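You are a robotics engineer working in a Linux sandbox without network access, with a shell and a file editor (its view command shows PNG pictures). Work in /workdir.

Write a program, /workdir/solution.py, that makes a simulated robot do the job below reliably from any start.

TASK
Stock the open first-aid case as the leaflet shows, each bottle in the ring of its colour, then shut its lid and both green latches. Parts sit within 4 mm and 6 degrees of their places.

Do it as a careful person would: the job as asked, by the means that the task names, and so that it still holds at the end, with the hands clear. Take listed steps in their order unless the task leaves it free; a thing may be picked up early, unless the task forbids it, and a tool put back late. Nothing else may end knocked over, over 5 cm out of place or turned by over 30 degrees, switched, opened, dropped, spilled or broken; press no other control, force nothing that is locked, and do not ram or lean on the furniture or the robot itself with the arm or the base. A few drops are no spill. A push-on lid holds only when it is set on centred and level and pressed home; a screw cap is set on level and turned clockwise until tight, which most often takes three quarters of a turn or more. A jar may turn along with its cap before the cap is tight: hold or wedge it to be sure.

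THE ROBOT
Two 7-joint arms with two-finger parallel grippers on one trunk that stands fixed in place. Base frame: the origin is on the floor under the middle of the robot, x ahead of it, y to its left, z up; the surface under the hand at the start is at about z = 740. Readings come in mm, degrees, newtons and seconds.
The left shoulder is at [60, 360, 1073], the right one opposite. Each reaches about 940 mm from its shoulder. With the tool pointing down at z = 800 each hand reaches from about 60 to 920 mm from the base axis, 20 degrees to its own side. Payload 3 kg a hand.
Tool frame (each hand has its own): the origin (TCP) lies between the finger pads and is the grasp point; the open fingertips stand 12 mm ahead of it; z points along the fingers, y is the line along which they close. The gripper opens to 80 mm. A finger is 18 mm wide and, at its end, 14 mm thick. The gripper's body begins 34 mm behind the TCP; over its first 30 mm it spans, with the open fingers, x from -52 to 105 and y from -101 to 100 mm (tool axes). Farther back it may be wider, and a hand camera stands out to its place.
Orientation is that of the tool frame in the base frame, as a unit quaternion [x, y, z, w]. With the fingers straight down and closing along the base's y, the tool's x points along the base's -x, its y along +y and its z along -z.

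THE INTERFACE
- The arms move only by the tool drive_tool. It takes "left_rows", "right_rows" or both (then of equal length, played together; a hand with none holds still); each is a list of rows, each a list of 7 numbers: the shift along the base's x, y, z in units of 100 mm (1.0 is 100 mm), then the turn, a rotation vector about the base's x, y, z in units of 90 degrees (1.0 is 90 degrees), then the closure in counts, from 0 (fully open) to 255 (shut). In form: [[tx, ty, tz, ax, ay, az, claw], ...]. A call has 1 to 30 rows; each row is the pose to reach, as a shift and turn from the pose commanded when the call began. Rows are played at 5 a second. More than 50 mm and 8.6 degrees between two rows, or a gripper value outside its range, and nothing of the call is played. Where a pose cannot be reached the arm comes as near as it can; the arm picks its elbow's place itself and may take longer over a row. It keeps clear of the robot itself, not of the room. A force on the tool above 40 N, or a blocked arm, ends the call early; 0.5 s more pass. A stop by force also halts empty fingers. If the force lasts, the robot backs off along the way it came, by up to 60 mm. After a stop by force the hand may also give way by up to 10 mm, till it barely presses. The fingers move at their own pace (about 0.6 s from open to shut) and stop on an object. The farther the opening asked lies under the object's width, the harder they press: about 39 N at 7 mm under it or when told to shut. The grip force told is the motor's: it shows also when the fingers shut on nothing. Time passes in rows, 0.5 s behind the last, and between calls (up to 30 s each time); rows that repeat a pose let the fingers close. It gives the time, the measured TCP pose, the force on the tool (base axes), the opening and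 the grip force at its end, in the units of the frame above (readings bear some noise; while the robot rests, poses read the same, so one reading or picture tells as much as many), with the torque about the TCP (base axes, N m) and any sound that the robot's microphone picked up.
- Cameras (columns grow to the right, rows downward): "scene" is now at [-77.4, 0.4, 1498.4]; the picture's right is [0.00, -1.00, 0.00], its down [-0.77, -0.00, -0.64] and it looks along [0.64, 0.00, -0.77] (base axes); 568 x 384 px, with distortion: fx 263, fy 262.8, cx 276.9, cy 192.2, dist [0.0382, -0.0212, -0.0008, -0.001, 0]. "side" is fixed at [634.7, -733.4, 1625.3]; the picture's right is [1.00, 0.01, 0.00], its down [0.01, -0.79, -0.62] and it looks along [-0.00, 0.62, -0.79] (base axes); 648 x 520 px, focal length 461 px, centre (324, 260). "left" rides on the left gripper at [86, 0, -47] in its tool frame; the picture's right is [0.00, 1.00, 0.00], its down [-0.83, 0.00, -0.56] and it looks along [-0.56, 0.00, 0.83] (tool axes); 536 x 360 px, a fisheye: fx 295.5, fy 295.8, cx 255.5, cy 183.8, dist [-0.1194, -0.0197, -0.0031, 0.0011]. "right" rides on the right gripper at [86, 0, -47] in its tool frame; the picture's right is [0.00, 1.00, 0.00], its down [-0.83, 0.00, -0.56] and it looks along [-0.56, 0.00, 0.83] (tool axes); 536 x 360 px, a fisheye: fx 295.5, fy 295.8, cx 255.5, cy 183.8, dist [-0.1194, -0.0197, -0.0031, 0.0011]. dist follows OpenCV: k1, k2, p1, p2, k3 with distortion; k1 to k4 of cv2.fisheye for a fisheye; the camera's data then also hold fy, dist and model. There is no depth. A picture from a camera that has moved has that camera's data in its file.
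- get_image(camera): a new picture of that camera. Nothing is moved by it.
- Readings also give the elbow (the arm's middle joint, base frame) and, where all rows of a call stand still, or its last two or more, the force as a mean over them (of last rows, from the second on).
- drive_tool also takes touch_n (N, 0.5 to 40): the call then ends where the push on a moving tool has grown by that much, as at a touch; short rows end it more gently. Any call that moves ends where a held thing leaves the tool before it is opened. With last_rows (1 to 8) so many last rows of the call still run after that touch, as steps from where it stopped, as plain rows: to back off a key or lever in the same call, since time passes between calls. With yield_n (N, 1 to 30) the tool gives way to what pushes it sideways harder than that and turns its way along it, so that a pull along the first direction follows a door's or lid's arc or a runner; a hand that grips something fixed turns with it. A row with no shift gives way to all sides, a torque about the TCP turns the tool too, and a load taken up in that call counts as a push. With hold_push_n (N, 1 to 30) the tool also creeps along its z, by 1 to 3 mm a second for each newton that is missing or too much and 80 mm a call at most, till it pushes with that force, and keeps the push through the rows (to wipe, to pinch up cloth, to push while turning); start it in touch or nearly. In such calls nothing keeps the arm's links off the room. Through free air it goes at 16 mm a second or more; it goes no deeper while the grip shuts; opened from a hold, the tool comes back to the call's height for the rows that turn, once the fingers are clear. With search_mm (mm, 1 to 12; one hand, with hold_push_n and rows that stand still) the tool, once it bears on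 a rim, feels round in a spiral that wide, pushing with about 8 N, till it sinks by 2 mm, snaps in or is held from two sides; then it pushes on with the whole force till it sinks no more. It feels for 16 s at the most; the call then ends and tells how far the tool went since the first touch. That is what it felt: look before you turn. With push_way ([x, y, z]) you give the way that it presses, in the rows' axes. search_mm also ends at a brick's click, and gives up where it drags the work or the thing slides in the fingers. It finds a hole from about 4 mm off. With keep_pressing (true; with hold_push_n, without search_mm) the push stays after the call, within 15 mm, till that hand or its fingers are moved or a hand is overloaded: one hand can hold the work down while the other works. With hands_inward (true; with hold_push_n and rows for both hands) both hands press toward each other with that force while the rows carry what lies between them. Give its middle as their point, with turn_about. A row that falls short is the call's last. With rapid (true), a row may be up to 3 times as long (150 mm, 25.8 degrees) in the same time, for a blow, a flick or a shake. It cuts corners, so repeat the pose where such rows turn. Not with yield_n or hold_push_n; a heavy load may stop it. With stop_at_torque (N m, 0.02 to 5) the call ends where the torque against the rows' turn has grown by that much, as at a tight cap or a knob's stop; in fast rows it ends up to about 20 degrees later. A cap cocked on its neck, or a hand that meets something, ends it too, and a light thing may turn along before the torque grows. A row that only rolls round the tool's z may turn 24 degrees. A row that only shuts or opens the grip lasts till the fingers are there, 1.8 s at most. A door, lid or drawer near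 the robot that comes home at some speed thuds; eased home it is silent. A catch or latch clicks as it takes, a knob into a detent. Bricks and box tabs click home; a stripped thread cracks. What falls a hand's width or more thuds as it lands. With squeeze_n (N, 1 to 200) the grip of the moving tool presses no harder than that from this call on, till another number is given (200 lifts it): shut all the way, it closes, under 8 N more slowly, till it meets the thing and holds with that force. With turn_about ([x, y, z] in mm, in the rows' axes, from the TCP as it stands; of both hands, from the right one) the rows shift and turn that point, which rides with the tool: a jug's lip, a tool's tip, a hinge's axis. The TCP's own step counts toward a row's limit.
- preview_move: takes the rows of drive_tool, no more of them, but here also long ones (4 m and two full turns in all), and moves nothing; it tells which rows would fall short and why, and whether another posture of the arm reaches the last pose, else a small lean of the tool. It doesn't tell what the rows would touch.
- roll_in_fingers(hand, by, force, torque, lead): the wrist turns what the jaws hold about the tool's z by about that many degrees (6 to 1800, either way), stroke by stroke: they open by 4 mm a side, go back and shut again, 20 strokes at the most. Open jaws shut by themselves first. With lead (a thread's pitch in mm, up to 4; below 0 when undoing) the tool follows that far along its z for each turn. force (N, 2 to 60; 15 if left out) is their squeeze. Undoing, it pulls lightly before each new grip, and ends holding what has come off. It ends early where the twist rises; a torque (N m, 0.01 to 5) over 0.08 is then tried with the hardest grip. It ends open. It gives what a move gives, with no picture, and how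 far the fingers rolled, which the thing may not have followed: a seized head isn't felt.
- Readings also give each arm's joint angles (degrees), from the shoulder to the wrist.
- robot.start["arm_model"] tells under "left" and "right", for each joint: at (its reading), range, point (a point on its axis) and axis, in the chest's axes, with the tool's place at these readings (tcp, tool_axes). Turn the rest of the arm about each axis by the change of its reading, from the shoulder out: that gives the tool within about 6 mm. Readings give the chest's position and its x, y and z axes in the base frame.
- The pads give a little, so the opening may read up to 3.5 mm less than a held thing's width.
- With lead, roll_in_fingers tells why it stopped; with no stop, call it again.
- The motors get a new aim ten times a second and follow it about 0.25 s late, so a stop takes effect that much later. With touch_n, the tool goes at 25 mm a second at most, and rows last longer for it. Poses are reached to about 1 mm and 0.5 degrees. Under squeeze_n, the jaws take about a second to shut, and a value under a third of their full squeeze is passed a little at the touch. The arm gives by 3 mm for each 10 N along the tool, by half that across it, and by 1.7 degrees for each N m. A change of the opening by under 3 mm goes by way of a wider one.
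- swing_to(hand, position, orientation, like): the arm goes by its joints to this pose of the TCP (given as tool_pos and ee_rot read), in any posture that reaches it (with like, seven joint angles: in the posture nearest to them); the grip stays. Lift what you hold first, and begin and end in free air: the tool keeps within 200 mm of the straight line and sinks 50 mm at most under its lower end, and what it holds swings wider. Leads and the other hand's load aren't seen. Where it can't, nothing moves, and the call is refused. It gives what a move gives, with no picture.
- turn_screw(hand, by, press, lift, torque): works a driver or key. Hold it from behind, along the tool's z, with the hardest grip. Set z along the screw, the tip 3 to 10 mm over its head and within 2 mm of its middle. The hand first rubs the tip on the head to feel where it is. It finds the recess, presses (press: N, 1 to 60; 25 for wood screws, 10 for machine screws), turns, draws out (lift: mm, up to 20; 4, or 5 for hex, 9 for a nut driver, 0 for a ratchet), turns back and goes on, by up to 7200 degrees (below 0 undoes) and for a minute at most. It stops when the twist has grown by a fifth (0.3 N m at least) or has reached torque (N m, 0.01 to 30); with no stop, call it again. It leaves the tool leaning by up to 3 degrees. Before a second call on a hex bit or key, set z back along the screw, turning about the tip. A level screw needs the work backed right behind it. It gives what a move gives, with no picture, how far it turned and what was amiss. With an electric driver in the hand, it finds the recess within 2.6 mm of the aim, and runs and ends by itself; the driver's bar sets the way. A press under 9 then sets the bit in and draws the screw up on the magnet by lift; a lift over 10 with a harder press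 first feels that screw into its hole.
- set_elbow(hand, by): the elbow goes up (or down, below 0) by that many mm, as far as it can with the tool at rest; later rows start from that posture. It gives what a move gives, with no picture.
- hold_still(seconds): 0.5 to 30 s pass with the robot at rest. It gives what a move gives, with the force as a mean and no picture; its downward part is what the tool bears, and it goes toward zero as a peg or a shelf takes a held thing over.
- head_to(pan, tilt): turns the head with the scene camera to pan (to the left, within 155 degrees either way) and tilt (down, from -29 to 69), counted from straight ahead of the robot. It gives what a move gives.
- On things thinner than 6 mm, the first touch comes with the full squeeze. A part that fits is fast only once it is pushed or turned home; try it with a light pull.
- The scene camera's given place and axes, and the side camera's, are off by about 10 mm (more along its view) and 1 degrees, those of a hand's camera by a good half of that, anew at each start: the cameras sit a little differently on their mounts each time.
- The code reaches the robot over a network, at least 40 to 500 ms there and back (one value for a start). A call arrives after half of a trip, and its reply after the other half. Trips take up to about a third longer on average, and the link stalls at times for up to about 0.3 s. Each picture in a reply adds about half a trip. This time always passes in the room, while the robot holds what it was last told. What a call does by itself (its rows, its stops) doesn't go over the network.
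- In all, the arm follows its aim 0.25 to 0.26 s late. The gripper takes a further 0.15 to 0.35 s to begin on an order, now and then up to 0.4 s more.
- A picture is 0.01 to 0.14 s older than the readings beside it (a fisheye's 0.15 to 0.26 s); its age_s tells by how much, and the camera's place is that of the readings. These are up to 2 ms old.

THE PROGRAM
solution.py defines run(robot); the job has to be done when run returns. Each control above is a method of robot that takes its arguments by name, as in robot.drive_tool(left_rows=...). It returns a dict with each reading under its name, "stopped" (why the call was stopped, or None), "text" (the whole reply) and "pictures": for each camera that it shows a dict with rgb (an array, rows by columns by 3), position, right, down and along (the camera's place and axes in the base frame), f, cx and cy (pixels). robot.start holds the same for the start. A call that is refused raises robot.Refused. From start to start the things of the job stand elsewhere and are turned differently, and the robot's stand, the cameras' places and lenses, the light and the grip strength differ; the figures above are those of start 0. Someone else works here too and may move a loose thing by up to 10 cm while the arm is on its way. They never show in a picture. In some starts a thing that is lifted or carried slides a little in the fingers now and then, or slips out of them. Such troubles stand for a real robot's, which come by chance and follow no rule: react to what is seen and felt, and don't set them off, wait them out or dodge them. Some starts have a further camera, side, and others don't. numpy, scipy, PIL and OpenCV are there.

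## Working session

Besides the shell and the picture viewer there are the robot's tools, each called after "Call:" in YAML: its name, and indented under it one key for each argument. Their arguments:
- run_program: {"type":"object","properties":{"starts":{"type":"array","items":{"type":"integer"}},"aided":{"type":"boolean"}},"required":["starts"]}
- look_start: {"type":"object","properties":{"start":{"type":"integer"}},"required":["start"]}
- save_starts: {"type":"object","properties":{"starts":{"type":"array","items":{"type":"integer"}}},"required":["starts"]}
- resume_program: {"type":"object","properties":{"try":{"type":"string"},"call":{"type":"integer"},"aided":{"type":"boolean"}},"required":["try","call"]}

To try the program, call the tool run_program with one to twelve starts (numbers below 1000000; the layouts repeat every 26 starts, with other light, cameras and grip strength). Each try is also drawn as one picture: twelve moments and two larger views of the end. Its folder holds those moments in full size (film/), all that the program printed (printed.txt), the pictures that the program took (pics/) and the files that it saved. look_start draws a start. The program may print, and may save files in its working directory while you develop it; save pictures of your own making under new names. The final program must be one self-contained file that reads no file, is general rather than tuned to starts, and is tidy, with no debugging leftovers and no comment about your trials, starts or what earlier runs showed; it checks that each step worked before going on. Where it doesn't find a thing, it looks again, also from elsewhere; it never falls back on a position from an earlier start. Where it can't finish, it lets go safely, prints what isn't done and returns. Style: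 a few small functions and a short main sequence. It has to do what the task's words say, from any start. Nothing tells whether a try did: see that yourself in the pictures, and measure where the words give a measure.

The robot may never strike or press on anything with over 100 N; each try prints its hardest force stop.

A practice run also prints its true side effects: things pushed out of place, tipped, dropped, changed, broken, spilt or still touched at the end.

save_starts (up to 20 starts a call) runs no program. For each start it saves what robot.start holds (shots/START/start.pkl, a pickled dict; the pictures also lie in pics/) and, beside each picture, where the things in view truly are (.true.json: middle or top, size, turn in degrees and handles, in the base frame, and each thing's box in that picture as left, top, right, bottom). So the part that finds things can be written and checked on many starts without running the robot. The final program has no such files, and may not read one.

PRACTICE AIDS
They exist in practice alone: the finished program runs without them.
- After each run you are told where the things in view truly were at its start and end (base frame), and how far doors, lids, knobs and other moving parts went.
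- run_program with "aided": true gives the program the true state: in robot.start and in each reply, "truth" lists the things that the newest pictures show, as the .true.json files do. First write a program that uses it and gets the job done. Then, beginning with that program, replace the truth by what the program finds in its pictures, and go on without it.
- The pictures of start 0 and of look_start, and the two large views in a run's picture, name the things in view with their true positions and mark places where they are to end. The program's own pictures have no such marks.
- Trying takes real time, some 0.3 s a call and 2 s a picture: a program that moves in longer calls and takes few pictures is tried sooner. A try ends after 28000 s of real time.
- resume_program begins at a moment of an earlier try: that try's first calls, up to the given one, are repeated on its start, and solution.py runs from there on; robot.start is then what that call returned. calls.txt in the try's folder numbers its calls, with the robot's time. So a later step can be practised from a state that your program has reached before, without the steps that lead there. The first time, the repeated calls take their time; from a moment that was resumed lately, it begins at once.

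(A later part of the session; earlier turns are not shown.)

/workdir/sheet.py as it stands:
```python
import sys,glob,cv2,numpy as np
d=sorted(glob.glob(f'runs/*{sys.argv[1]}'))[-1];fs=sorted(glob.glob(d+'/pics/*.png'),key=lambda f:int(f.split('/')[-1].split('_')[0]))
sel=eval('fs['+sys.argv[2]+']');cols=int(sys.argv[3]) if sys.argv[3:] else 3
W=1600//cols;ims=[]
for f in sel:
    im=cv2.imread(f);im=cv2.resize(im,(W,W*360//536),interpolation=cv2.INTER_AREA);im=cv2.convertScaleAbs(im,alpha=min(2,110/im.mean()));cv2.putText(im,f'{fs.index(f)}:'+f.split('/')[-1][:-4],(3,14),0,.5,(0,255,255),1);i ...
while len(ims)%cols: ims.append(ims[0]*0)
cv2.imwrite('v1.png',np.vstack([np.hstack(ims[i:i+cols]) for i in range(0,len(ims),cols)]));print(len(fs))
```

View /workdir/v1.png

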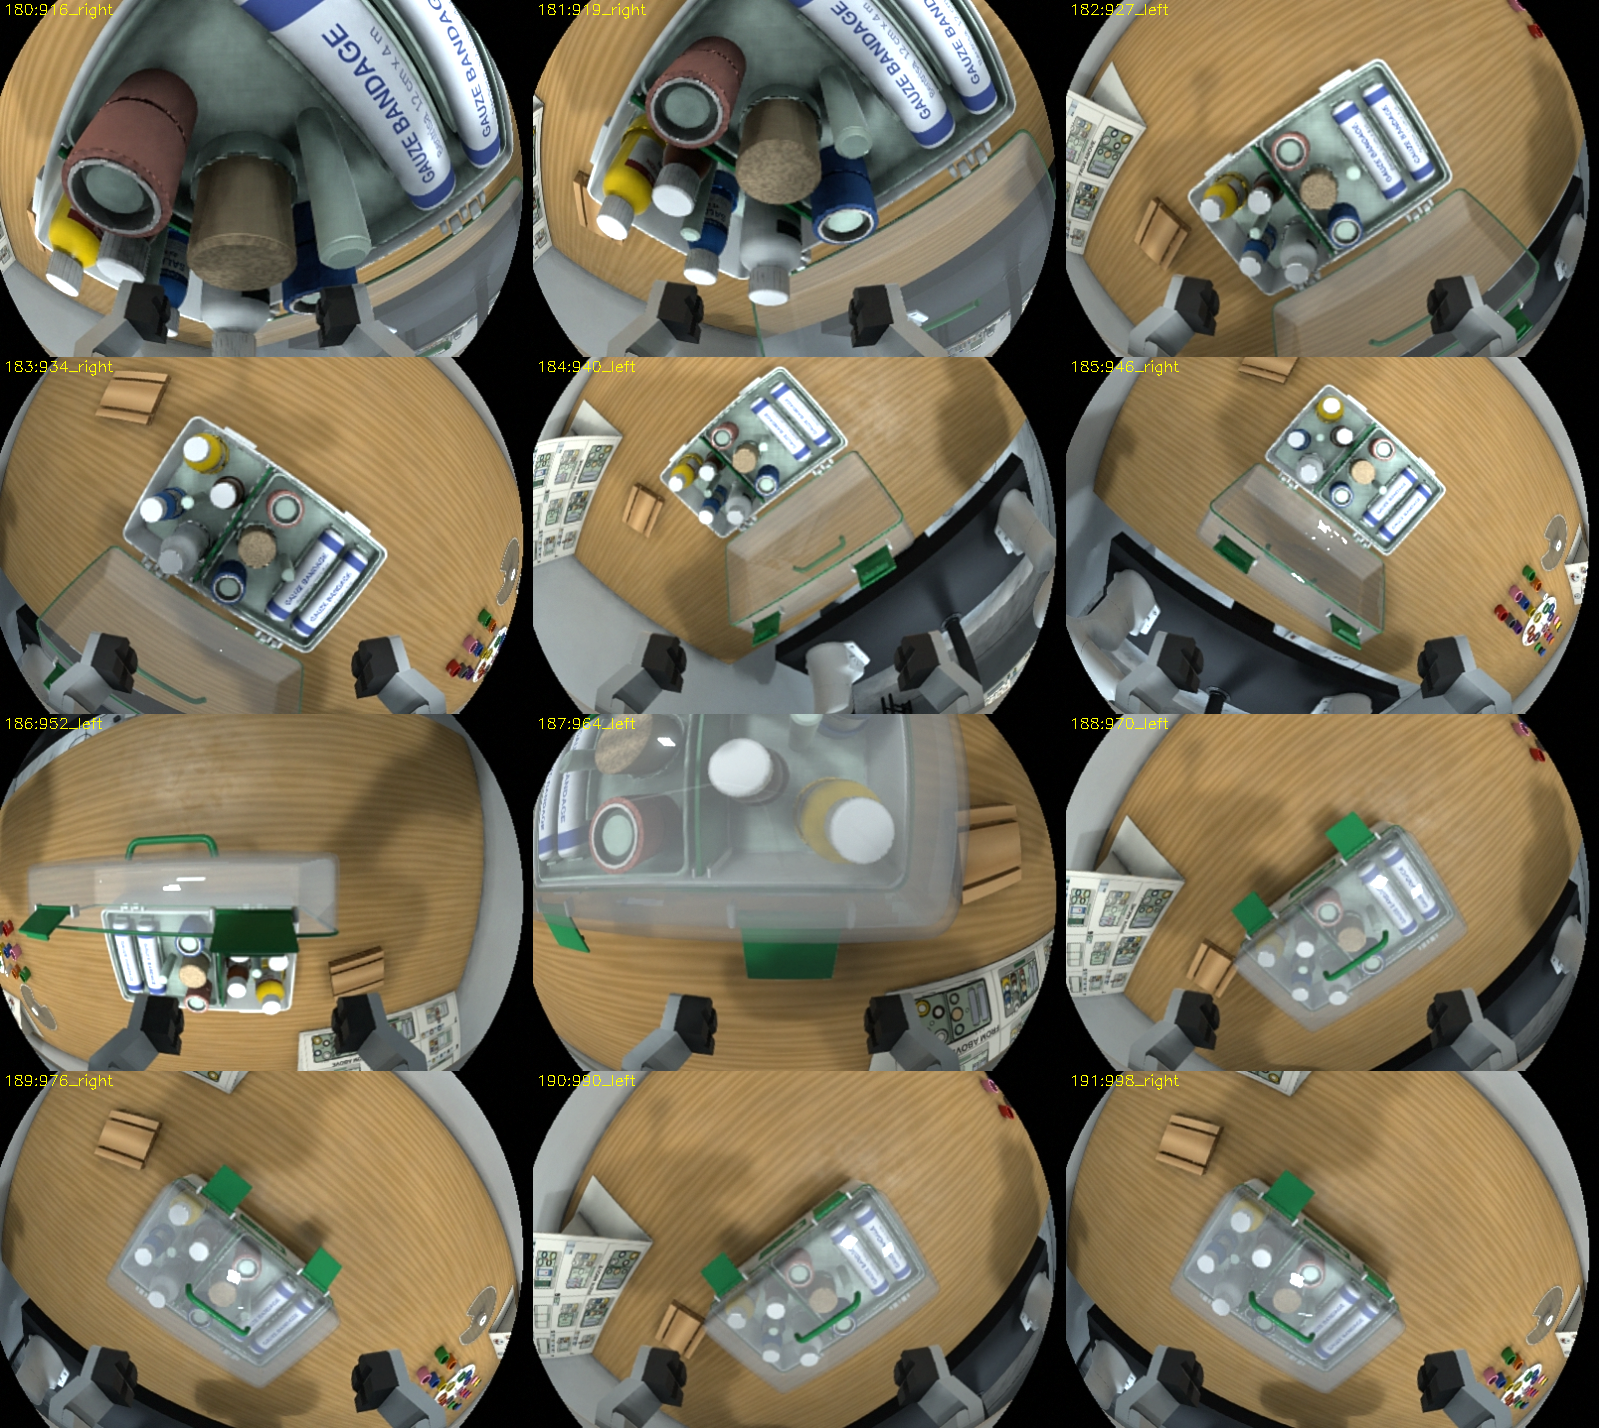

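Call:
run_program:
  starts: [106,107,108,111,115,116,118,119,120,121,122,123]

```text
start 106: the program ran to its end; ended at 1766 s after 1038 calls; force stops 0; side effects: none; picture: runs/038_start106/film.png
truly, at the start (base frame, mm): first-aid case middle [527.0, 71.0, 780.0], turned 172.0 degrees; low divider middle [811.0, 394.0, 767.0], turned -97.0 degrees; tall divider middle [861.0, 388.0, 780.0], turned -97.0 degrees; chest syrup carton middle [669.0, 571.0, 760.0], turned -127.0 degrees; blue wipes pack middle [822.0, 568.0, 754.0], turned 148.0 degrees; spirit bottle middle [742.0, -251.0, 798.0], turned -44.0 degrees; lotion bottle middle [754.0, -162.0, 789.0], turned -12.0 degrees; saline bottle middle [704.0, -396.0, 788.0], turned 117.0 degrees; iodine bottle middle [895.0, -353.0, 784.0], turned -174.0 degrees; bottle carrier middle [885.0, 39.0, 784.0], turned 179.0 degrees; sleeved gauze bandage middle [620.0, -152.0, 754.0], turned 179.0 degrees; sleeved gauze bandage middle [671.0, -145.0, 754.0], turned 180.0 degrees; pink strapping roll middle [657.0, -266.0, 752.0], turned 90.0 degrees; pink strapping roll middle [662.0, -334.0, 752.0], turned 158.0 degrees; blue strapping roll middle [422.0, -263.0, 752.0], turned 46.0 degrees; blue strapping roll middle [777.0, 70.0, 752.0], turned 33.0 degrees
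truly, at the end (base frame, mm): first-aid case middle [527.0, 73.0, 780.0], turned 171.0 degrees; low divider middle [579.0, 67.0, 765.0], turned 82.0 degrees; tall divider middle [494.0, 80.0, 778.0], turned -99.0 degrees; chest syrup carton middle [622.0, 60.0, 764.0], turned 172.0 degrees; blue wipes pack middle [536.0, 74.0, 758.0], turned 172.0 degrees; spirit bottle middle [458.0, 34.0, 806.0], turned 21.0 degrees; lotion bottle middle [432.0, 142.0, 797.0], turned 69.0 degrees; saline bottle middle [415.0, 66.0, 796.0], turned -127.0 degrees; iodine bottle middle [475.0, 108.0, 792.0], turned -2.0 degrees; bottle carrier middle [444.0, 87.0, 788.0], turned 171.0 degrees; sleeved gauze bandage middle [595.0, 63.0, 806.0], turned -8.0 degrees; sleeved gauze bandage middle [635.0, 58.0, 806.0], turned -9.0 degrees; pink strapping roll middle [535.0, 123.0, 829.0], turned 112.0 degrees; pink strapping roll middle [535.0, 123.0, 804.0], turned -115.0 degrees; blue strapping roll middle [521.0, 25.0, 804.0], turned 112.0 degrees; blue strapping roll middle [521.0, 24.0, 829.0], turned 55.0 degrees
608s #110 ! a move was stopped: stopped in row 7 (right hand): the held thing left the tool; the co
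922s #181 ! a move was stopped: stopped in row 3 (left hand): the held thing left the tool; the com
The case is stocked and latched.
END 1766 real 2002 cpu 201 open: []

start 107: the program ran to its end; ended at 1808 s after 1000 calls; force stops 0; side effects: none; picture: runs/038_start107/film.png
truly, at the start (base frame, mm): first-aid case middle [444.0, -5.0, 780.0], turned -138.0 degrees; low divider middle [705.0, 235.0, 767.0], turned -122.0 degrees; tall divider middle [747.0, 208.0, 780.0], turned -122.0 degrees; chest syrup carton middle [558.0, 455.0, 760.0], turned -146.0 degrees; blue wipes pack middle [735.0, 489.0, 754.0], turned -78.0 degrees; spirit bottle middle [725.0, -300.0, 798.0], turned 123.0 degrees; lotion bottle middle [633.0, -402.0, 789.0], turned 108.0 degrees; saline bottle middle [845.0, -323.0, 788.0], turned 144.0 degrees; iodine bottle middle [526.0, -476.0, 784.0], turned -52.0 degrees; bottle carrier middle [871.0, -132.0, 784.0], turned 47.0 degrees; sleeved gauze bandage middle [506.0, -245.0, 754.0], turned -180.0 degrees; sleeved gauze bandage middle [657.0, -194.0, 754.0], turned 179.0 degrees; pink strapping roll middle [404.0, -363.0, 752.0], turned -87.0 degrees; pink strapping roll middle [575.0, -281.0, 752.0], turned -174.0 degrees; blue strapping roll middle [860.0, -460.0, 752.0], turned 49.0 degrees; blue strapping roll middle [737.0, -68.0, 752.0], turned 166.0 degrees
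truly, at the end (base frame, mm): first-aid case middle [444.0, -6.0, 780.0], turned -138.0 degrees; low divider middle [481.0, 31.0, 765.0], turned 132.0 degrees; tall divider middle [417.0, -27.0, 778.0], turned 132.0 degrees; chest syrup carton middle [513.0, 60.0, 764.0], turned -137.0 degrees; blue wipes pack middle [449.0, 4.0, 758.0], turned -138.0 degrees; spirit bottle middle [428.0, -86.0, 806.0], turned 61.0 degrees; lotion bottle middle [328.0, -40.0, 797.0], turned 120.0 degrees; saline bottle middle [376.0, -100.0, 796.0], turned 127.0 degrees; iodine bottle middle [380.0, -25.0, 792.0], turned -109.0 degrees; bottle carrier middle [378.0, -63.0, 788.0], turned -138.0 degrees; sleeved gauze bandage middle [525.0, 69.0, 806.0], turned -138.0 degrees; sleeved gauze bandage middle [495.0, 42.0, 806.0], turned 43.0 degrees; pink strapping roll middle [410.0, 33.0, 804.0], turned -44.0 degrees; pink strapping roll middle [409.0, 34.0, 829.0], turned -172.0 degrees; blue strapping roll middle [477.0, -41.0, 804.0], turned 17.0 degrees; blue strapping roll middle [476.0, -40.0, 829.0], turned -32.0 degrees
561s #89 ! a swing was stopped: stopped (right hand): the held thing left the tool; the commanded p
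The case is stocked and latched.
END 1808 real 2006 cpu 203 open: []

start 108: the program ran to its end; ended at 1560 s after 855 calls; force stops 0; side effects: none; picture: runs/038_start108/film.png
truly, at the start (base frame, mm): first-aid case middle [629.0, 44.0, 780.0], turned 84.0 degrees; low divider middle [703.0, 298.0, 767.0], turned -81.0 degrees; tall divider middle [752.0, 306.0, 780.0], turned -81.0 degrees; chest syrup carton middle [630.0, 566.0, 760.0], turned 102.0 degrees; blue wipes pack middle [727.0, 443.0, 754.0], turned 108.0 degrees; spirit bottle middle [883.0, -384.0, 798.0], turned 156.0 degrees; lotion bottle middle [711.0, -332.0, 789.0], turned 4.0 degrees; saline bottle middle [875.0, -306.0, 788.0], turned -58.0 degrees; iodine bottle middle [807.0, -306.0, 784.0], turned -46.0 degrees; bottle carrier middle [887.0, -97.0, 784.0], turned 15.0 degrees; sleeved gauze bandage middle [499.0, -186.0, 754.0], turned 174.0 degrees; sleeved gauze bandage middle [591.0, -189.0, 754.0], turned -180.0 degrees; pink strapping roll middle [769.0, -150.0, 752.0], turned 134.0 degrees; pink strapping roll middle [632.0, -396.0, 752.0], turned -172.0 degrees; blue strapping roll middle [547.0, -350.0, 752.0], turned -150.0 degrees; blue strapping roll middle [738.0, -253.0, 752.0], turned 162.0 degrees
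truly, at the end (base frame, mm): first-aid case middle [629.0, 45.0, 780.0], turned 84.0 degrees; low divider middle [625.0, -6.0, 765.0], turned 174.0 degrees; tall divider middle [635.0, 79.0, 778.0], turned 174.0 degrees; chest syrup carton middle [621.0, -49.0, 764.0], turned -96.0 degrees; blue wipes pack middle [630.0, 36.0, 758.0], turned 84.0 degrees; spirit bottle middle [586.0, 117.0, 806.0], turned -61.0 degrees; lotion bottle middle [693.0, 147.0, 797.0], turned -63.0 degrees; saline bottle middle [618.0, 161.0, 796.0], turned 25.0 degrees; iodine bottle middle [663.0, 102.0, 792.0], turned -127.0 degrees; bottle carrier middle [640.0, 131.0, 788.0], turned 83.0 degrees; sleeved gauze bandage middle [618.0, -62.0, 806.0], turned -96.0 degrees; sleeved gauze bandage middle [623.0, -22.0, 806.0], turned -96.0 degrees; pink strapping roll middle [680.0, 40.0, 804.0], turned 158.0 degrees; pink strapping roll middle [680.0, 40.0, 829.0], turned -118.0 degrees; blue strapping roll middle [581.0, 50.0, 804.0], turned 173.0 degrees; blue strapping roll middle [580.0, 51.0, 829.0], turned 127.0 degrees
The case is stocked and latched.
END 1560 real 1730 cpu 170 open: []

start 111: the program ran to its end; ended at 2028 s after 1047 calls; force stops 0; side effects: none; picture: runs/038_start111/film.png
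truly, at the start (base frame, mm): first-aid case middle [414.0, 41.0, 780.0], turned -179.0 degrees; low divider middle [753.0, 273.0, 767.0], turned -93.0 degrees; tall divider middle [803.0, 271.0, 780.0], turned -93.0 degrees; chest syrup carton middle [581.0, 481.0, 760.0], turned 110.0 degrees; blue wipes pack middle [783.0, 469.0, 754.0], turned 171.0 degrees; spirit bottle middle [450.0, -251.0, 798.0], turned 85.0 degrees; lotion bottle middle [897.0, -449.0, 789.0], turned 143.0 degrees; saline bottle middle [703.0, -501.0, 788.0], turned 82.0 degrees; iodine bottle middle [615.0, -413.0, 784.0], turned 132.0 degrees; bottle carrier middle [851.0, -23.0, 784.0], turned -176.0 degrees; sleeved gauze bandage middle [560.0, -167.0, 754.0], turned -177.0 degrees; sleeved gauze bandage middle [729.0, -267.0, 754.0], turned -156.0 degrees; pink strapping roll middle [768.0, -441.0, 752.0], turned 171.0 degrees; pink strapping roll middle [438.0, -436.0, 752.0], turned 72.0 degrees; blue strapping roll middle [567.0, -345.0, 752.0], turned 172.0 degrees; blue strapping roll middle [938.0, -341.0, 752.0], turned 141.0 degrees
truly, at the end (base frame, mm): first-aid case middle [414.0, 120.0, 780.0], turned -178.0 degrees; low divider middle [466.0, 123.0, 765.0], turned 92.0 degrees; tall divider middle [380.0, 121.0, 778.0], turned -88.0 degrees; chest syrup carton middle [509.0, 126.0, 764.0], turned 2.0 degrees; blue wipes pack middle [424.0, 123.0, 758.0], turned -178.0 degrees; spirit bottle middle [351.0, 68.0, 806.0], turned -93.0 degrees; lotion bottle middle [306.0, 170.0, 797.0], turned -35.0 degrees; saline bottle middle [302.0, 92.0, 796.0], turned 69.0 degrees; iodine bottle middle [355.0, 145.0, 792.0], turned -121.0 degrees; bottle carrier middle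 [328.0, 119.0, 788.0], turned -179.0 degrees; sleeved gauze bandage middle [523.0, 126.0, 806.0], turned 2.0 degrees; sleeved gauze bandage middle [482.0, 124.0, 806.0], turned -178.0 degrees; pink strapping roll middle [412.0, 172.0, 829.0], turned -158.0 degrees; pink strapping roll middle [412.0, 172.0, 804.0], turned 149.0 degrees; blue strapping roll middle [416.0, 72.0, 829.0], turned 49.0 degrees; blue strapping roll middle [416.0, 73.0, 804.0], turned 53.0 degrees
492s #73 ! a move was stopped: stopped in row 1 (right hand): the held thing left the tool; the com
947s #169 ! the tray is not where it was
1582s #298 ! the beige roll is not where it was
The case is stocked and latched.
END 2028 real 2156 cpu 226 open: []

start 115: the program ran to its end; ended at 1790 s after 914 calls; force stops 0; side effects: none; picture: runs/038_start115/film.png
truly, at the start (base frame, mm): first-aid case middle [593.0, 46.0, 780.0], turned -100.0 degrees; low divider middle [694.0, 320.0, 767.0], turned -70.0 degrees; tall divider middle [741.0, 337.0, 780.0], turned -70.0 degrees; chest syrup carton middle [405.0, 478.0, 760.0], turned 1.0 degrees; blue wipes pack middle [688.0, 504.0, 754.0], turned -30.0 degrees; spirit bottle middle [624.0, -148.0, 798.0], turned -89.0 degrees; lotion bottle middle [581.0, -385.0, 789.0], turned -103.0 degrees; saline bottle middle [693.0, -212.0, 788.0], turned -86.0 degrees; iodine bottle middle [919.0, -225.0, 784.0], turned -33.0 degrees; bottle carrier middle [849.0, -106.0, 784.0], turned -72.0 degrees; sleeved gauze bandage middle [503.0, -225.0, 754.0], turned 164.0 degrees; sleeved gauze bandage middle [571.0, -195.0, 754.0], turned -180.0 degrees; pink strapping roll middle [355.0, -276.0, 752.0], turned -173.0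 degrees; pink strapping roll middle [809.0, -325.0, 752.0], turned 139.0 degrees; blue strapping roll middle [740.0, -310.0, 752.0], turned -144.0 degrees; blue strapping roll middle [432.0, -93.0, 752.0], turned -53.0 degrees
truly, at the end (base frame, mm): first-aid case middle [594.0, 46.0, 780.0], turned -60.0 degrees; low divider middle [566.0, 90.0, 765.0], turned 30.0 degrees; tall divider middle [610.0, 16.0, 778.0], turned -150.0 degrees; chest syrup carton middle [545.0, 127.0, 764.0], turned -59.0 degrees; blue wipes pack middle [588.0, 54.0, 758.0], turned -60.0 degrees; spirit bottle middle [670.0, 16.0, 806.0], turned 166.0 degrees; lotion bottle middle [602.0, -73.0, 797.0], turned -103.0 degrees; saline bottle middle [672.0, -38.0, 796.0], turned -11.0 degrees; iodine bottle middle [600.0, -18.0, 792.0], turned 72.0 degrees; bottle carrier middle [636.0, -28.0, 788.0], turned -60.0 degrees; sleeved gauze bandage middle [558.0, 106.0, 806.0], turned 120.0 degrees; sleeved gauze bandage middle [538.0, 140.0, 806.0], turned -60.0 degrees; pink strapping roll middle [549.0, 21.0, 804.0], turned 157.0 degrees; pink strapping roll middle [550.0, 21.0, 829.0], turned -146.0 degrees; blue strapping roll middle [635.0, 71.0, 829.0], turned -130.0 degrees; blue strapping roll middle [635.0, 72.0, 804.0], turned -23.0 degrees
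The case is stocked and latched.
END 1790 real 1909 cpu 172 open: []

start 116: the program ran to its end; ended at 2110 s after 1047 calls; force stops 0; side effects: none; picture: runs/038_start116/film.png
truly, at the start (base frame, mm): first-aid case middle [400.0, -52.0, 780.0], turned 7.0 degrees; low divider middle [698.0, 100.0, 767.0], turned -102.0 degrees; tall divider middle [746.0, 90.0, 780.0], turned -102.0 degrees; chest syrup carton middle [484.0, 363.0, 760.0], turned -73.0 degrees; blue wipes pack middle [652.0, 442.0, 754.0], turned -100.0 degrees; spirit bottle middle [905.0, -405.0, 798.0], turned -159.0 degrees; lotion bottle middle [664.0, -430.0, 789.0], turned -168.0 degrees; saline bottle middle [580.0, -180.0, 788.0], turned 177.0 degrees; iodine bottle middle [761.0, -430.0, 784.0], turned 175.0 degrees; bottle carrier middle [770.0, -151.0, 784.0], turned 81.0 degrees; sleeved gauze bandage middle [437.0, -253.0, 754.0], turned -167.0 degrees; sleeved gauze bandage middle [503.0, -333.0, 754.0], turned 180.0 degrees; pink strapping roll middle [376.0, -429.0, 752.0], turned -94.0 degrees; pink strapping roll middle [610.0, -312.0, 752.0], turned -99.0 degrees; blue strapping roll middle [635.0, -40.0, 752.0], turned 169.0 degrees; blue strapping roll middle [673.0, -266.0, 752.0], turned 122.0 degrees
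truly, at the end (base frame, mm): first-aid case middle [402.0, -55.0, 780.0], turned 7.0 degrees; low divider middle [350.0, -63.0, 765.0], turned 97.0 degrees; tall divider middle [436.0, -53.0, 778.0], turned 97.0 degrees; chest syrup carton middle [307.0, -68.0, 764.0], turned -173.0 degrees; blue wipes pack middle [395.0, -59.0, 758.0], turned -173.0 degrees; spirit bottle middle [460.0, 2.0, 806.0], turned -47.0 degrees; lotion bottle middle [514.0, -96.0, 797.0], turned -86.0 degrees; saline bottle middle [510.0, -18.0, 796.0], turned -132.0 degrees; iodine bottle middle [463.0, -76.0, 792.0], turned -134.0 degrees; bottle carrier middle [487.0, -47.0, 788.0], turned 6.0 degrees; sleeved gauze bandage middle [334.0, -66.0, 806.0], turned -173.0 degrees; sleeved gauze bandage middle [295.0, -71.0, 806.0], turned -173.0 degrees; pink strapping roll middle [408.0, -107.0, 804.0], turned 4.0 degrees; pink strapping roll middle [409.0, -108.0, 829.0], turned 34.0 degrees; blue strapping roll middle [397.0, -8.0, 829.0], turned 145.0 degrees; blue strapping roll middle [397.0, -8.0, 804.0], turned 159.0 degrees
270s #27 ! a move was stopped: stopped in row 8 (left hand): the held thing left the tool; the comm
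552s #68 ! a move was stopped: stopped in row 5 (left hand): the held thing left the tool; the comm
1567s #282 ! a swing was stopped: stopped (right hand): the held thing left the tool; the commanded
1667s #295 ! the pink roll is not where it was
The case is stocked and latched.
END 2110 real 2300 cpu 252 open: []

start 118: the program ran to its end; ended at 1797 s after 988 calls; force stops 0; side effects: none; picture: runs/038_start118/film.png
truly, at the start (base frame, mm): first-aid case middle [672.0, -56.0, 780.0], turned 69.0 degrees; low divider middle [687.0, 223.0, 767.0], turned -87.0 degrees; tall divider middle [737.0, 225.0, 780.0], turned -87.0 degrees; chest syrup carton middle [520.0, 409.0, 760.0], turned 155.0 degrees; blue wipes pack middle [735.0, 389.0, 754.0], turned -18.0 degrees; spirit bottle middle [530.0, -419.0, 798.0], turned -42.0 degrees; lotion bottle middle [765.0, -469.0, 789.0], turned -36.0 degrees; saline bottle middle [527.0, -506.0, 788.0], turned 85.0 degrees; iodine bottle middle [366.0, -536.0, 784.0], turned 11.0 degrees; bottle carrier middle [807.0, -330.0, 784.0], turned -177.0 degrees; sleeved gauze bandage middle [467.0, -326.0, 754.0], turned 178.0 degrees; sleeved gauze bandage middle [536.0, -309.0, 754.0], turned 178.0 degrees; pink strapping roll middle [405.0, -144.0, 752.0], turned -156.0 degrees; pink strapping roll middle [691.0, -273.0, 752.0], turned -110.0 degrees; blue strapping roll middle [620.0, -347.0, 752.0], turned 24.0 degrees; blue strapping roll middle [298.0, -396.0, 752.0], turned -170.0 degrees
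truly, at the end (base frame, mm): first-aid case middle [632.0, -95.0, 780.0], turned 68.0 degrees; low divider middle [614.0, -144.0, 765.0], turned 158.0 degrees; tall divider middle [647.0, -65.0, 778.0], turned 158.0 degrees; chest syrup carton middle [599.0, -183.0, 764.0], turned -112.0 degrees; blue wipes pack middle [630.0, -105.0, 758.0], turned 68.0 degrees; spirit bottle middle [611.0, -16.0, 806.0], turned 40.0 degrees; lotion bottle middle [722.0, -16.0, 797.0], turned 47.0 degrees; saline bottle middle [653.0, 19.0, 796.0], turned 107.0 degrees; iodine bottle middle [681.0, -51.0, 792.0], turned -26.0 degrees; bottle carrier middle [666.0, -16.0, 788.0], turned 68.0 degrees; sleeved gauze bandage middle [593.0, -196.0, 806.0], turned -112.0 degrees; sleeved gauze bandage middle [608.0, -160.0, 806.0], turned 68.0 degrees; pink strapping roll middle [681.0, -115.0, 804.0], turned -59.0 degrees; pink strapping roll middle [681.0, -114.0, 829.0], turned -102.0 degrees; blue strapping roll middle [589.0, -77.0, 829.0], turned -12.0 degrees; blue strapping roll middle [589.0, -77.0, 804.0], turned 138.0 degrees
474s #73 ! a move was stopped: stopped in row 1 (right hand): the held thing left the tool; the com
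525s #79 ! a move was stopped: stopped in row 3 (right hand): the held thing left the tool; the com
The case is stocked and latched.
END 1797 real 2051 cpu 253 open: []

start 119: the program ran to its end; ended at 1760 s after 979 calls; force stops 0; side effects: none; picture: runs/038_start119/film.png
truly, at the start (base frame, mm): first-aid case middle [668.0, 53.0, 780.0], turned 175.0 degrees; low divider middle [664.0, 259.0, 767.0], turned -72.0 degrees; tall divider middle [711.0, 274.0, 780.0], turned -72.0 degrees; chest syrup carton middle [370.0, 497.0, 760.0], turned -65.0 degrees; blue wipes pack middle [711.0, 426.0, 754.0], turned 71.0 degrees; spirit bottle middle [458.0, -466.0, 798.0], turned 106.0 degrees; lotion bottle middle [441.0, -315.0, 789.0], turned 174.0 degrees; saline bottle middle [632.0, -248.0, 788.0], turned -172.0 degrees; iodine bottle middle [685.0, -407.0, 784.0], turned -37.0 degrees; bottle carrier middle [761.0, -172.0, 784.0], turned -157.0 degrees; sleeved gauze bandage middle [407.0, -190.0, 754.0], turned -177.0 degrees; sleeved gauze bandage middle [533.0, -127.0, 754.0], turned -158.0 degrees; pink strapping roll middle [435.0, 41.0, 752.0], turned -173.0 degrees; pink strapping roll middle [575.0, -335.0, 752.0], turned 177.0 degrees; blue strapping roll middle [312.0, -286.0, 752.0], turned 33.0 degrees; blue strapping roll middle [524.0, -399.0, 752.0], turned -23.0 degrees
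truly, at the end (base frame, mm): first-aid case middle [667.0, 52.0, 780.0], turned 175.0 degrees; low divider middle [719.0, 49.0, 765.0], turned -95.0 degrees; tall divider middle [633.0, 56.0, 778.0], turned -95.0 degrees; chest syrup carton middle [761.0, 48.0, 764.0], turned 175.0 degrees; blue wipes pack middle [676.0, 54.0, 758.0], turned -5.0 degrees; spirit bottle middle [598.0, 9.0, 806.0], turned -64.0 degrees; lotion bottle middle [565.0, 114.0, 797.0], turned 139.0 degrees; saline bottle middle [553.0, 39.0, 796.0], turned -71.0 degrees; iodine bottle middle [611.0, 85.0, 792.0], turned 78.0 degrees; bottle carrier middle [582.0, 62.0, 788.0], turned 175.0 degrees; sleeved gauze bandage middle [775.0, 46.0, 806.0], turned 175.0 degrees; sleeved gauze bandage middle [736.0, 49.0, 806.0], turned 175.0 degrees; pink strapping roll middle [672.0, 104.0, 829.0], turned -136.0 degrees; pink strapping roll middle [671.0, 105.0, 804.0], turned 98.0 degrees; blue strapping roll middle [663.0, 5.0, 804.0], turned 58.0 degrees; blue strapping roll middle [663.0, 6.0, 829.0], turned -133.0 degrees
300s #41 ! a swing was stopped: stopped (left hand): the held thing left the tool; the commanded po
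1225s #233 ! a move was stopped: stopped in row 9 (right hand): the held thing left the tool; the c
The case is stocked and latched.
END 1760 real 2063 cpu 236 open: []

start 120: the program ran to its end; ended at 1715 s after 1020 calls; force stops 0; side effects: none; picture: runs/038_start120/film.png
truly, at the start (base frame, mm): first-aid case middle [604.0, -36.0, 780.0], turned -90.0 degrees; low divider middle [738.0, 128.0, 767.0], turned -104.0 degrees; tall divider middle [787.0, 116.0, 780.0], turned -104.0 degrees; chest syrup carton middle [531.0, 394.0, 760.0], turned -87.0 degrees; blue wipes pack middle [650.0, 290.0, 754.0], turned 58.0 degrees; spirit bottle middle [737.0, -355.0, 798.0], turned 79.0 degrees; lotion bottle middle [378.0, -241.0, 789.0], turned 8.0 degrees; saline bottle middle [753.0, -236.0, 788.0], turned -111.0 degrees; iodine bottle middle [493.0, -474.0, 784.0], turned -138.0 degrees; bottle carrier middle [926.0, -136.0, 784.0], turned -138.0 degrees; sleeved gauze bandage middle [532.0, -301.0, 754.0], turned -179.0 degrees; sleeved gauze bandage middle [634.0, -342.0, 754.0], turned 145.0 degrees; pink strapping roll middle [693.0, -548.0, 752.0], turned 69.0 degrees; pink strapping roll middle [894.0, -397.0, 752.0], turned 32.0 degrees; blue strapping roll middle [568.0, -471.0, 752.0], turned -176.0 degrees; blue strapping roll middle [827.0, -392.0, 752.0], turned -131.0 degrees
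truly, at the end (base frame, mm): first-aid case middle [568.0, -35.0, 780.0], turned -51.0 degrees; low divider middle [534.0, 3.0, 765.0], turned 39.0 degrees; tall divider middle [588.0, -63.0, 778.0], turned 39.0 degrees; chest syrup carton middle [507.0, 36.0, 764.0], turned -51.0 degrees; blue wipes pack middle [560.0, -29.0, 758.0], turned 129.0 degrees; spirit bottle middle [647.0, -54.0, 806.0], turned 28.0 degrees; lotion bottle middle [593.0, -150.0, 797.0], turned -28.0 degrees; saline bottle middle [657.0, -108.0, 796.0], turned -73.0 degrees; iodine bottle middle [583.0, -97.0, 792.0], turned -40.0 degrees; bottle carrier middle [620.0, -102.0, 788.0], turned -52.0 degrees; sleeved gauze bandage middle [499.0, 47.0, 806.0], turned 129.0 degrees; sleeved gauze bandage middle [524.0, 17.0, 806.0], turned -51.0 degrees; pink strapping roll middle [529.0, -68.0, 829.0], turned 138.0 degrees; pink strapping roll middle [528.0, -68.0, 804.0], turned 101.0 degrees; blue strapping roll middle [606.0, -6.0, 829.0], turned -167.0 degrees; blue strapping roll middle [606.0, -5.0, 804.0], turned -32.0 degrees
The case is stocked and latched.
END 1715 real 2119 cpu 223 open: []

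start 121: the program ran to its end; ended at 1814 s after 1023 calls; force stops 0; side effects: none; picture: runs/038_start121/film.png
truly, at the start (base frame, mm): first-aid case middle [615.0, 116.0, 780.0], turned -89.0 degrees; low divider middle [696.0, 354.0, 767.0], turned -88.0 degrees; tall divider middle [745.0, 356.0, 780.0], turned -88.0 degrees; chest syrup carton middle [644.0, 495.0, 760.0], turned 84.0 degrees; blue wipes pack middle [674.0, 610.0, 754.0], turned -124.0 degrees; spirit bottle middle [653.0, -280.0, 798.0], turned 173.0 degrees; lotion bottle middle [791.0, -228.0, 789.0], turned 69.0 degrees; saline bottle middle [682.0, -80.0, 788.0], turned -67.0 degrees; iodine bottle middle [524.0, -320.0, 784.0], turned 78.0 degrees; bottle carrier middle [863.0, -6.0, 784.0], turned -173.0 degrees; sleeved gauze bandage middle [473.0, -59.0, 754.0], turned 170.0 degrees; sleeved gauze bandage middle [556.0, -146.0, 754.0], turned -166.0 degrees; pink strapping roll middle [369.0, -254.0, 752.0], turned -70.0 degrees; pink strapping roll middle [359.0, -186.0, 752.0], turned -124.0 degrees; blue strapping roll middle [481.0, -215.0, 752.0], turned -72.0 degrees; blue strapping roll middle [348.0, -14.0, 752.0], turned 41.0 degrees
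truly, at the end (base frame, mm): first-aid case middle [574.0, 75.0, 780.0], turned -29.0 degrees; low divider middle [527.0, 98.0, 765.0], turned -119.0 degrees; tall divider middle [602.0, 56.0, 778.0], turned -119.0 degrees; chest syrup carton middle [489.0, 120.0, 764.0], turned 151.0 degrees; blue wipes pack middle [566.0, 77.0, 758.0], turned 151.0 degrees; spirit bottle middle [652.0, 85.0, 806.0], turned 144.0 degrees; lotion bottle middle [640.0, -24.0, 797.0], turned 88.0 degrees; saline bottle middle [682.0, 41.0, 796.0], turned -36.0 degrees; iodine bottle middle [611.0, 21.0, 792.0], turned 79.0 degrees; bottle carrier middle [647.0, 31.0, 788.0], turned -29.0 degrees; sleeved gauze bandage middle [512.0, 105.0, 806.0], turned 150.0 degrees; sleeved gauze bandage middle [478.0, 126.0, 806.0], turned -29.0 degrees; pink strapping roll middle [547.0, 28.0, 829.0], turned 35.0 degrees; pink strapping roll middle [548.0, 29.0, 804.0], turned -123.0 degrees; blue strapping roll middle [596.0, 116.0, 829.0], turned -102.0 degrees; blue strapping roll middle [596.0, 116.0, 804.0], turned -3.0 degrees
936s #142 ! a swing was stopped: stopped (right hand): the held thing left the tool; the commanded 
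The case is stocked and latched.
END 1814 real 2011 cpu 248 open: []

start 122: the program ran to its end; ended at 1721 s after 971 calls; force stops 0; side effects: none; picture: runs/038_start122/film.png
truly, at the start (base frame, mm): first-aid case middle [658.0, 59.0, 780.0], turned 8.0 degrees; low divider middle [790.0, 262.0, 767.0], turned -72.0 degrees; tall divider middle [837.0, 277.0, 780.0], turned -72.0 degrees; chest syrup carton middle [769.0, 549.0, 760.0], turned -78.0 degrees; blue wipes pack middle [563.0, 479.0, 754.0], turned -4.0 degrees; spirit bottle middle [784.0, -327.0, 798.0], turned 116.0 degrees; lotion bottle middle [607.0, -396.0, 789.0], turned -99.0 degrees; saline bottle middle [740.0, -92.0, 788.0], turned 136.0 degrees; iodine bottle middle [900.0, 29.0, 784.0], turned -60.0 degrees; bottle carrier middle [902.0, -185.0, 784.0], turned -161.0 degrees; sleeved gauze bandage middle [604.0, -189.0, 754.0], turned 173.0 degrees; sleeved gauze bandage middle [691.0, -242.0, 754.0], turned -171.0 degrees; pink strapping roll middle [804.0, -417.0, 752.0], turned 82.0 degrees; pink strapping roll middle [923.0, -373.0, 752.0], turned 96.0 degrees; blue strapping roll middle [776.0, -243.0, 752.0], turned -19.0 degrees; blue strapping roll middle [508.0, -238.0, 752.0], turned -73.0 degrees
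truly, at the end (base frame, mm): first-aid case middle [500.0, -63.0, 780.0], turned 47.0 degrees; low divider middle [466.0, -102.0, 765.0], turned 137.0 degrees; tall divider middle [525.0, -39.0, 778.0], turned 137.0 degrees; chest syrup carton middle [436.0, -134.0, 764.0], turned 47.0 degrees; blue wipes pack middle [495.0, -70.0, 758.0], turned 47.0 degrees; spirit bottle middle [507.0, 18.0, 806.0], turned -106.0 degrees; lotion bottle middle [611.0, -22.0, 797.0], turned -37.0 degrees; saline bottle middle [558.0, 35.0, 796.0], turned -178.0 degrees; iodine bottle middle [561.0, -39.0, 792.0], turned 48.0 degrees; bottle carrier middle [559.0, -2.0, 788.0], turned 47.0 degrees; sleeved gauze bandage middle [429.0, -145.0, 806.0], turned 48.0 degrees; sleeved gauze bandage middle [456.0, -115.0, 806.0], turned 47.0 degrees; pink strapping roll middle [539.0, -98.0, 804.0], turned 160.0 degrees; pink strapping roll middle [539.0, -98.0, 829.0], turned -111.0 degrees; blue strapping roll middle [466.0, -31.0, 829.0], turned -1.0 degrees; blue strapping roll middle [466.0, -30.0, 804.0], turned -101.0 degrees
320s #33 ! there is no clear way for the arm
The case is stocked and latched.
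END 1721 real 2002 cpu 213 open: []

start 123: the program ran to its end; ended at 1903 s after 1057 calls; force stops 0; side effects: none; picture: runs/038_start123/film.png
truly, at the start (base frame, mm): first-aid case middle [547.0, 23.0, 780.0], turned 17.0 degrees; low divider middle [727.0, 256.0, 767.0], turned -105.0 degrees; tall divider middle [775.0, 243.0, 780.0], turned -105.0 degrees; chest syrup carton middle [605.0, 451.0, 760.0], turned -66.0 degrees; blue wipes pack middle [779.0, 457.0, 754.0], turned 146.0 degrees; spirit bottle middle [897.0, -374.0, 798.0], turned -161.0 degrees; lotion bottle middle [718.0, -363.0, 789.0], turned -57.0 degrees; saline bottle middle [375.0, -185.0, 788.0], turned -177.0 degrees; iodine bottle middle [614.0, -491.0, 784.0], turned -162.0 degrees; bottle carrier middle [884.0, -169.0, 784.0], turned -101.0 degrees; sleeved gauze bandage middle [519.0, -277.0, 754.0], turned -173.0 degrees; sleeved gauze bandage middle [581.0, -276.0, 754.0], turned 171.0 degrees; pink strapping roll middle [356.0, -395.0, 752.0], turned 52.0 degrees; pink strapping roll middle [715.0, -477.0, 752.0], turned 158.0 degrees; blue strapping roll middle [697.0, -262.0, 752.0], turned 163.0 degrees; blue strapping roll middle [805.0, -332.0, 752.0], turned -94.0 degrees
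truly, at the end (base frame, mm): first-aid case middle [552.0, 21.0, 780.0], turned 18.0 degrees; low divider middle [503.0, 3.0, 765.0], turned 108.0 degrees; tall divider middle [585.0, 29.0, 778.0], turned 108.0 degrees; chest syrup carton middle [604.0, 442.0, 766.0], turned 104.0 degrees; blue wipes pack middle [544.0, 16.0, 758.0], turned 18.0 degrees; spirit bottle middle [897.0, -374.0, 798.0], turned -161.0 degrees; lotion bottle middle [718.0, -363.0, 789.0], turned -57.0 degrees; saline bottle middle [375.0, -185.0, 788.0], turned -177.0 degrees; iodine bottle middle [614.0, -491.0, 784.0], turned -162.0 degrees; bottle carrier middle [884.0, -169.0, 784.0], turned -101.0 degrees; sleeved gauze bandage middle [519.0, -277.0, 754.0], turned -173.0 degrees; sleeved gauze bandage middle [581.0, -276.0, 754.0], turned 171.0 degrees; pink strapping roll middle [356.0, -395.0, 752.0], turned 52.0 degrees; pink strapping roll middle [715.0, -477.0, 752.0], turned 158.0 degrees; blue strapping roll middle [697.0, -262.0, 752.0], turned 163.0 degrees; blue strapping roll middle [805.0, -332.0, 752.0], turned -94.0 degrees
468s #70 ! the grip on the tall divider no longer suits
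734s #113 ! a swing was stopped: stopped (left hand): the held thing left the tool; the commanded p
969s #133 ! the syrup carton cannot be found or got at
Not done: placing the syrup carton, placing the bottle carrier, placing the iodine bottle, placing the saline bottle, placing the lotion bottle, placing the spirit bottle, placing the tray, placing the gauze bandage, placing the gauze bandage, placing the blue roll, placing the pink roll, placing the blue roll, placing the pink roll, placing the beige roll, shutting the lid, shutting the left latch, shutting the right latch
END 1903 real 2014 cpu 334 open: ['syrup carton', 'bottle carrier', 'iodine bottle']
```

```bash
cd /workdir; cat lg.sh; sh lg.sh 038_start123 720 1100 150
```

```text
# usage: lg.sh run from to
awk -v a=$2 -v b=$3 '{t=$1+0} t>=a&&t<=b' /workdir/runs/*$1/log.txt | sed 's/-0\.0/0/g; s/ 0\.0/ 0/g; s/stopped: stopped in row [0-9]* ([a-z ]*): the force on the tool changed.* w=/touch w=/; s/; the commanded pose[^=]*w=/ w=/' | cut -c1-${4:-140}
723s #112 grip syrup carton 50.50 [0.1 0.3 0.6 0 0 -0.1] 318
734s heard: thud
734s stopped: stopped (left hand): the held thing left the tool w=0.1 at [552.1, 115.7, 1097.3]
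734s #113 TROUBLE case a swing was stopped: stopped (left hand): the held thing left the tool; the commanded pose is now the measured one
757s #114 spot case 0.54 [0.3 -0.4 0 0 0 0]
757s #115 seek syrup carton True 05 [-120.5 20.3 19.9] 0.26 False
808s #116 sweep syrup carton ['syrup carton']
808s #117 plan wipes pack left direct 21.42 [0.0 0 29.9]
834s #118 spot wipes pack 0.75 [0.0 -0.5 0 0 0 -0.3]
838s #119 spot wipes pack 0.68 [-0.1 0 0 0 0 0]
845s #120 grip wipes pack 51.50 [0.3 -0.5 0.4 0.1 0.1 -0.1] 304
861s #121 spot case 0.53 [-0.1 0.2 0 0 0 0]
861s #122 load wipes pack 0.70 0.70 [-0.3 -0.1 0.1 0.1 -0.2 0]
866s #123 spot case 0.42 [0 0 0 0 0 0]
866s #124 load wipes pack 0.78 0.78 [0.1 0 -0.1 0 0.1 0]
877s #125 spot case 0.46 [0 -0.1 0 0 0 0]
877s #126 load wipes pack 0.80 0.80 [0.1 -0.1 0 0.1 0.1 0.1]
877s #127 down wipes pack 2 52.71 [0.0 0 0 0 0 0] 0.84 1.08
886s #128 spot case 0.53 [-0.1 0 0 0 0 0.1]
886s #129 insp wipes pack 0.74 0.89 [0.3 0.2 0 0 0 0.1] [0.4 0.1] 0.88
917s #130 spot case 0.53 [0.5 -0.2 0 0 0 -0.1]
917s #131 seek syrup carton True 0.13 [236.9 104.8 116.3] 0.26 False
969s #132 sweep syrup carton ['syrup carton']
969s #133 TROUBLE case the syrup carton cannot be found or got at
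993s #134 spot case 0.49 [0.0 -0.5 0 0 0 -0.1]
993s #135 seek syrup carton True 08 [60.3 194.3 42.6] 0.26 False
1043s #136 sweep syrup carton ['syrup carton']
1043s #137 TROUBLE case the syrup carton cannot be found or got at
1071s #138 spot case 0.55 [-0.2 0.5 0 0 0 0.1]
1071s #139 seek syrup carton True 0.15 [0.4 0.4 310.6] 0.26 False
```

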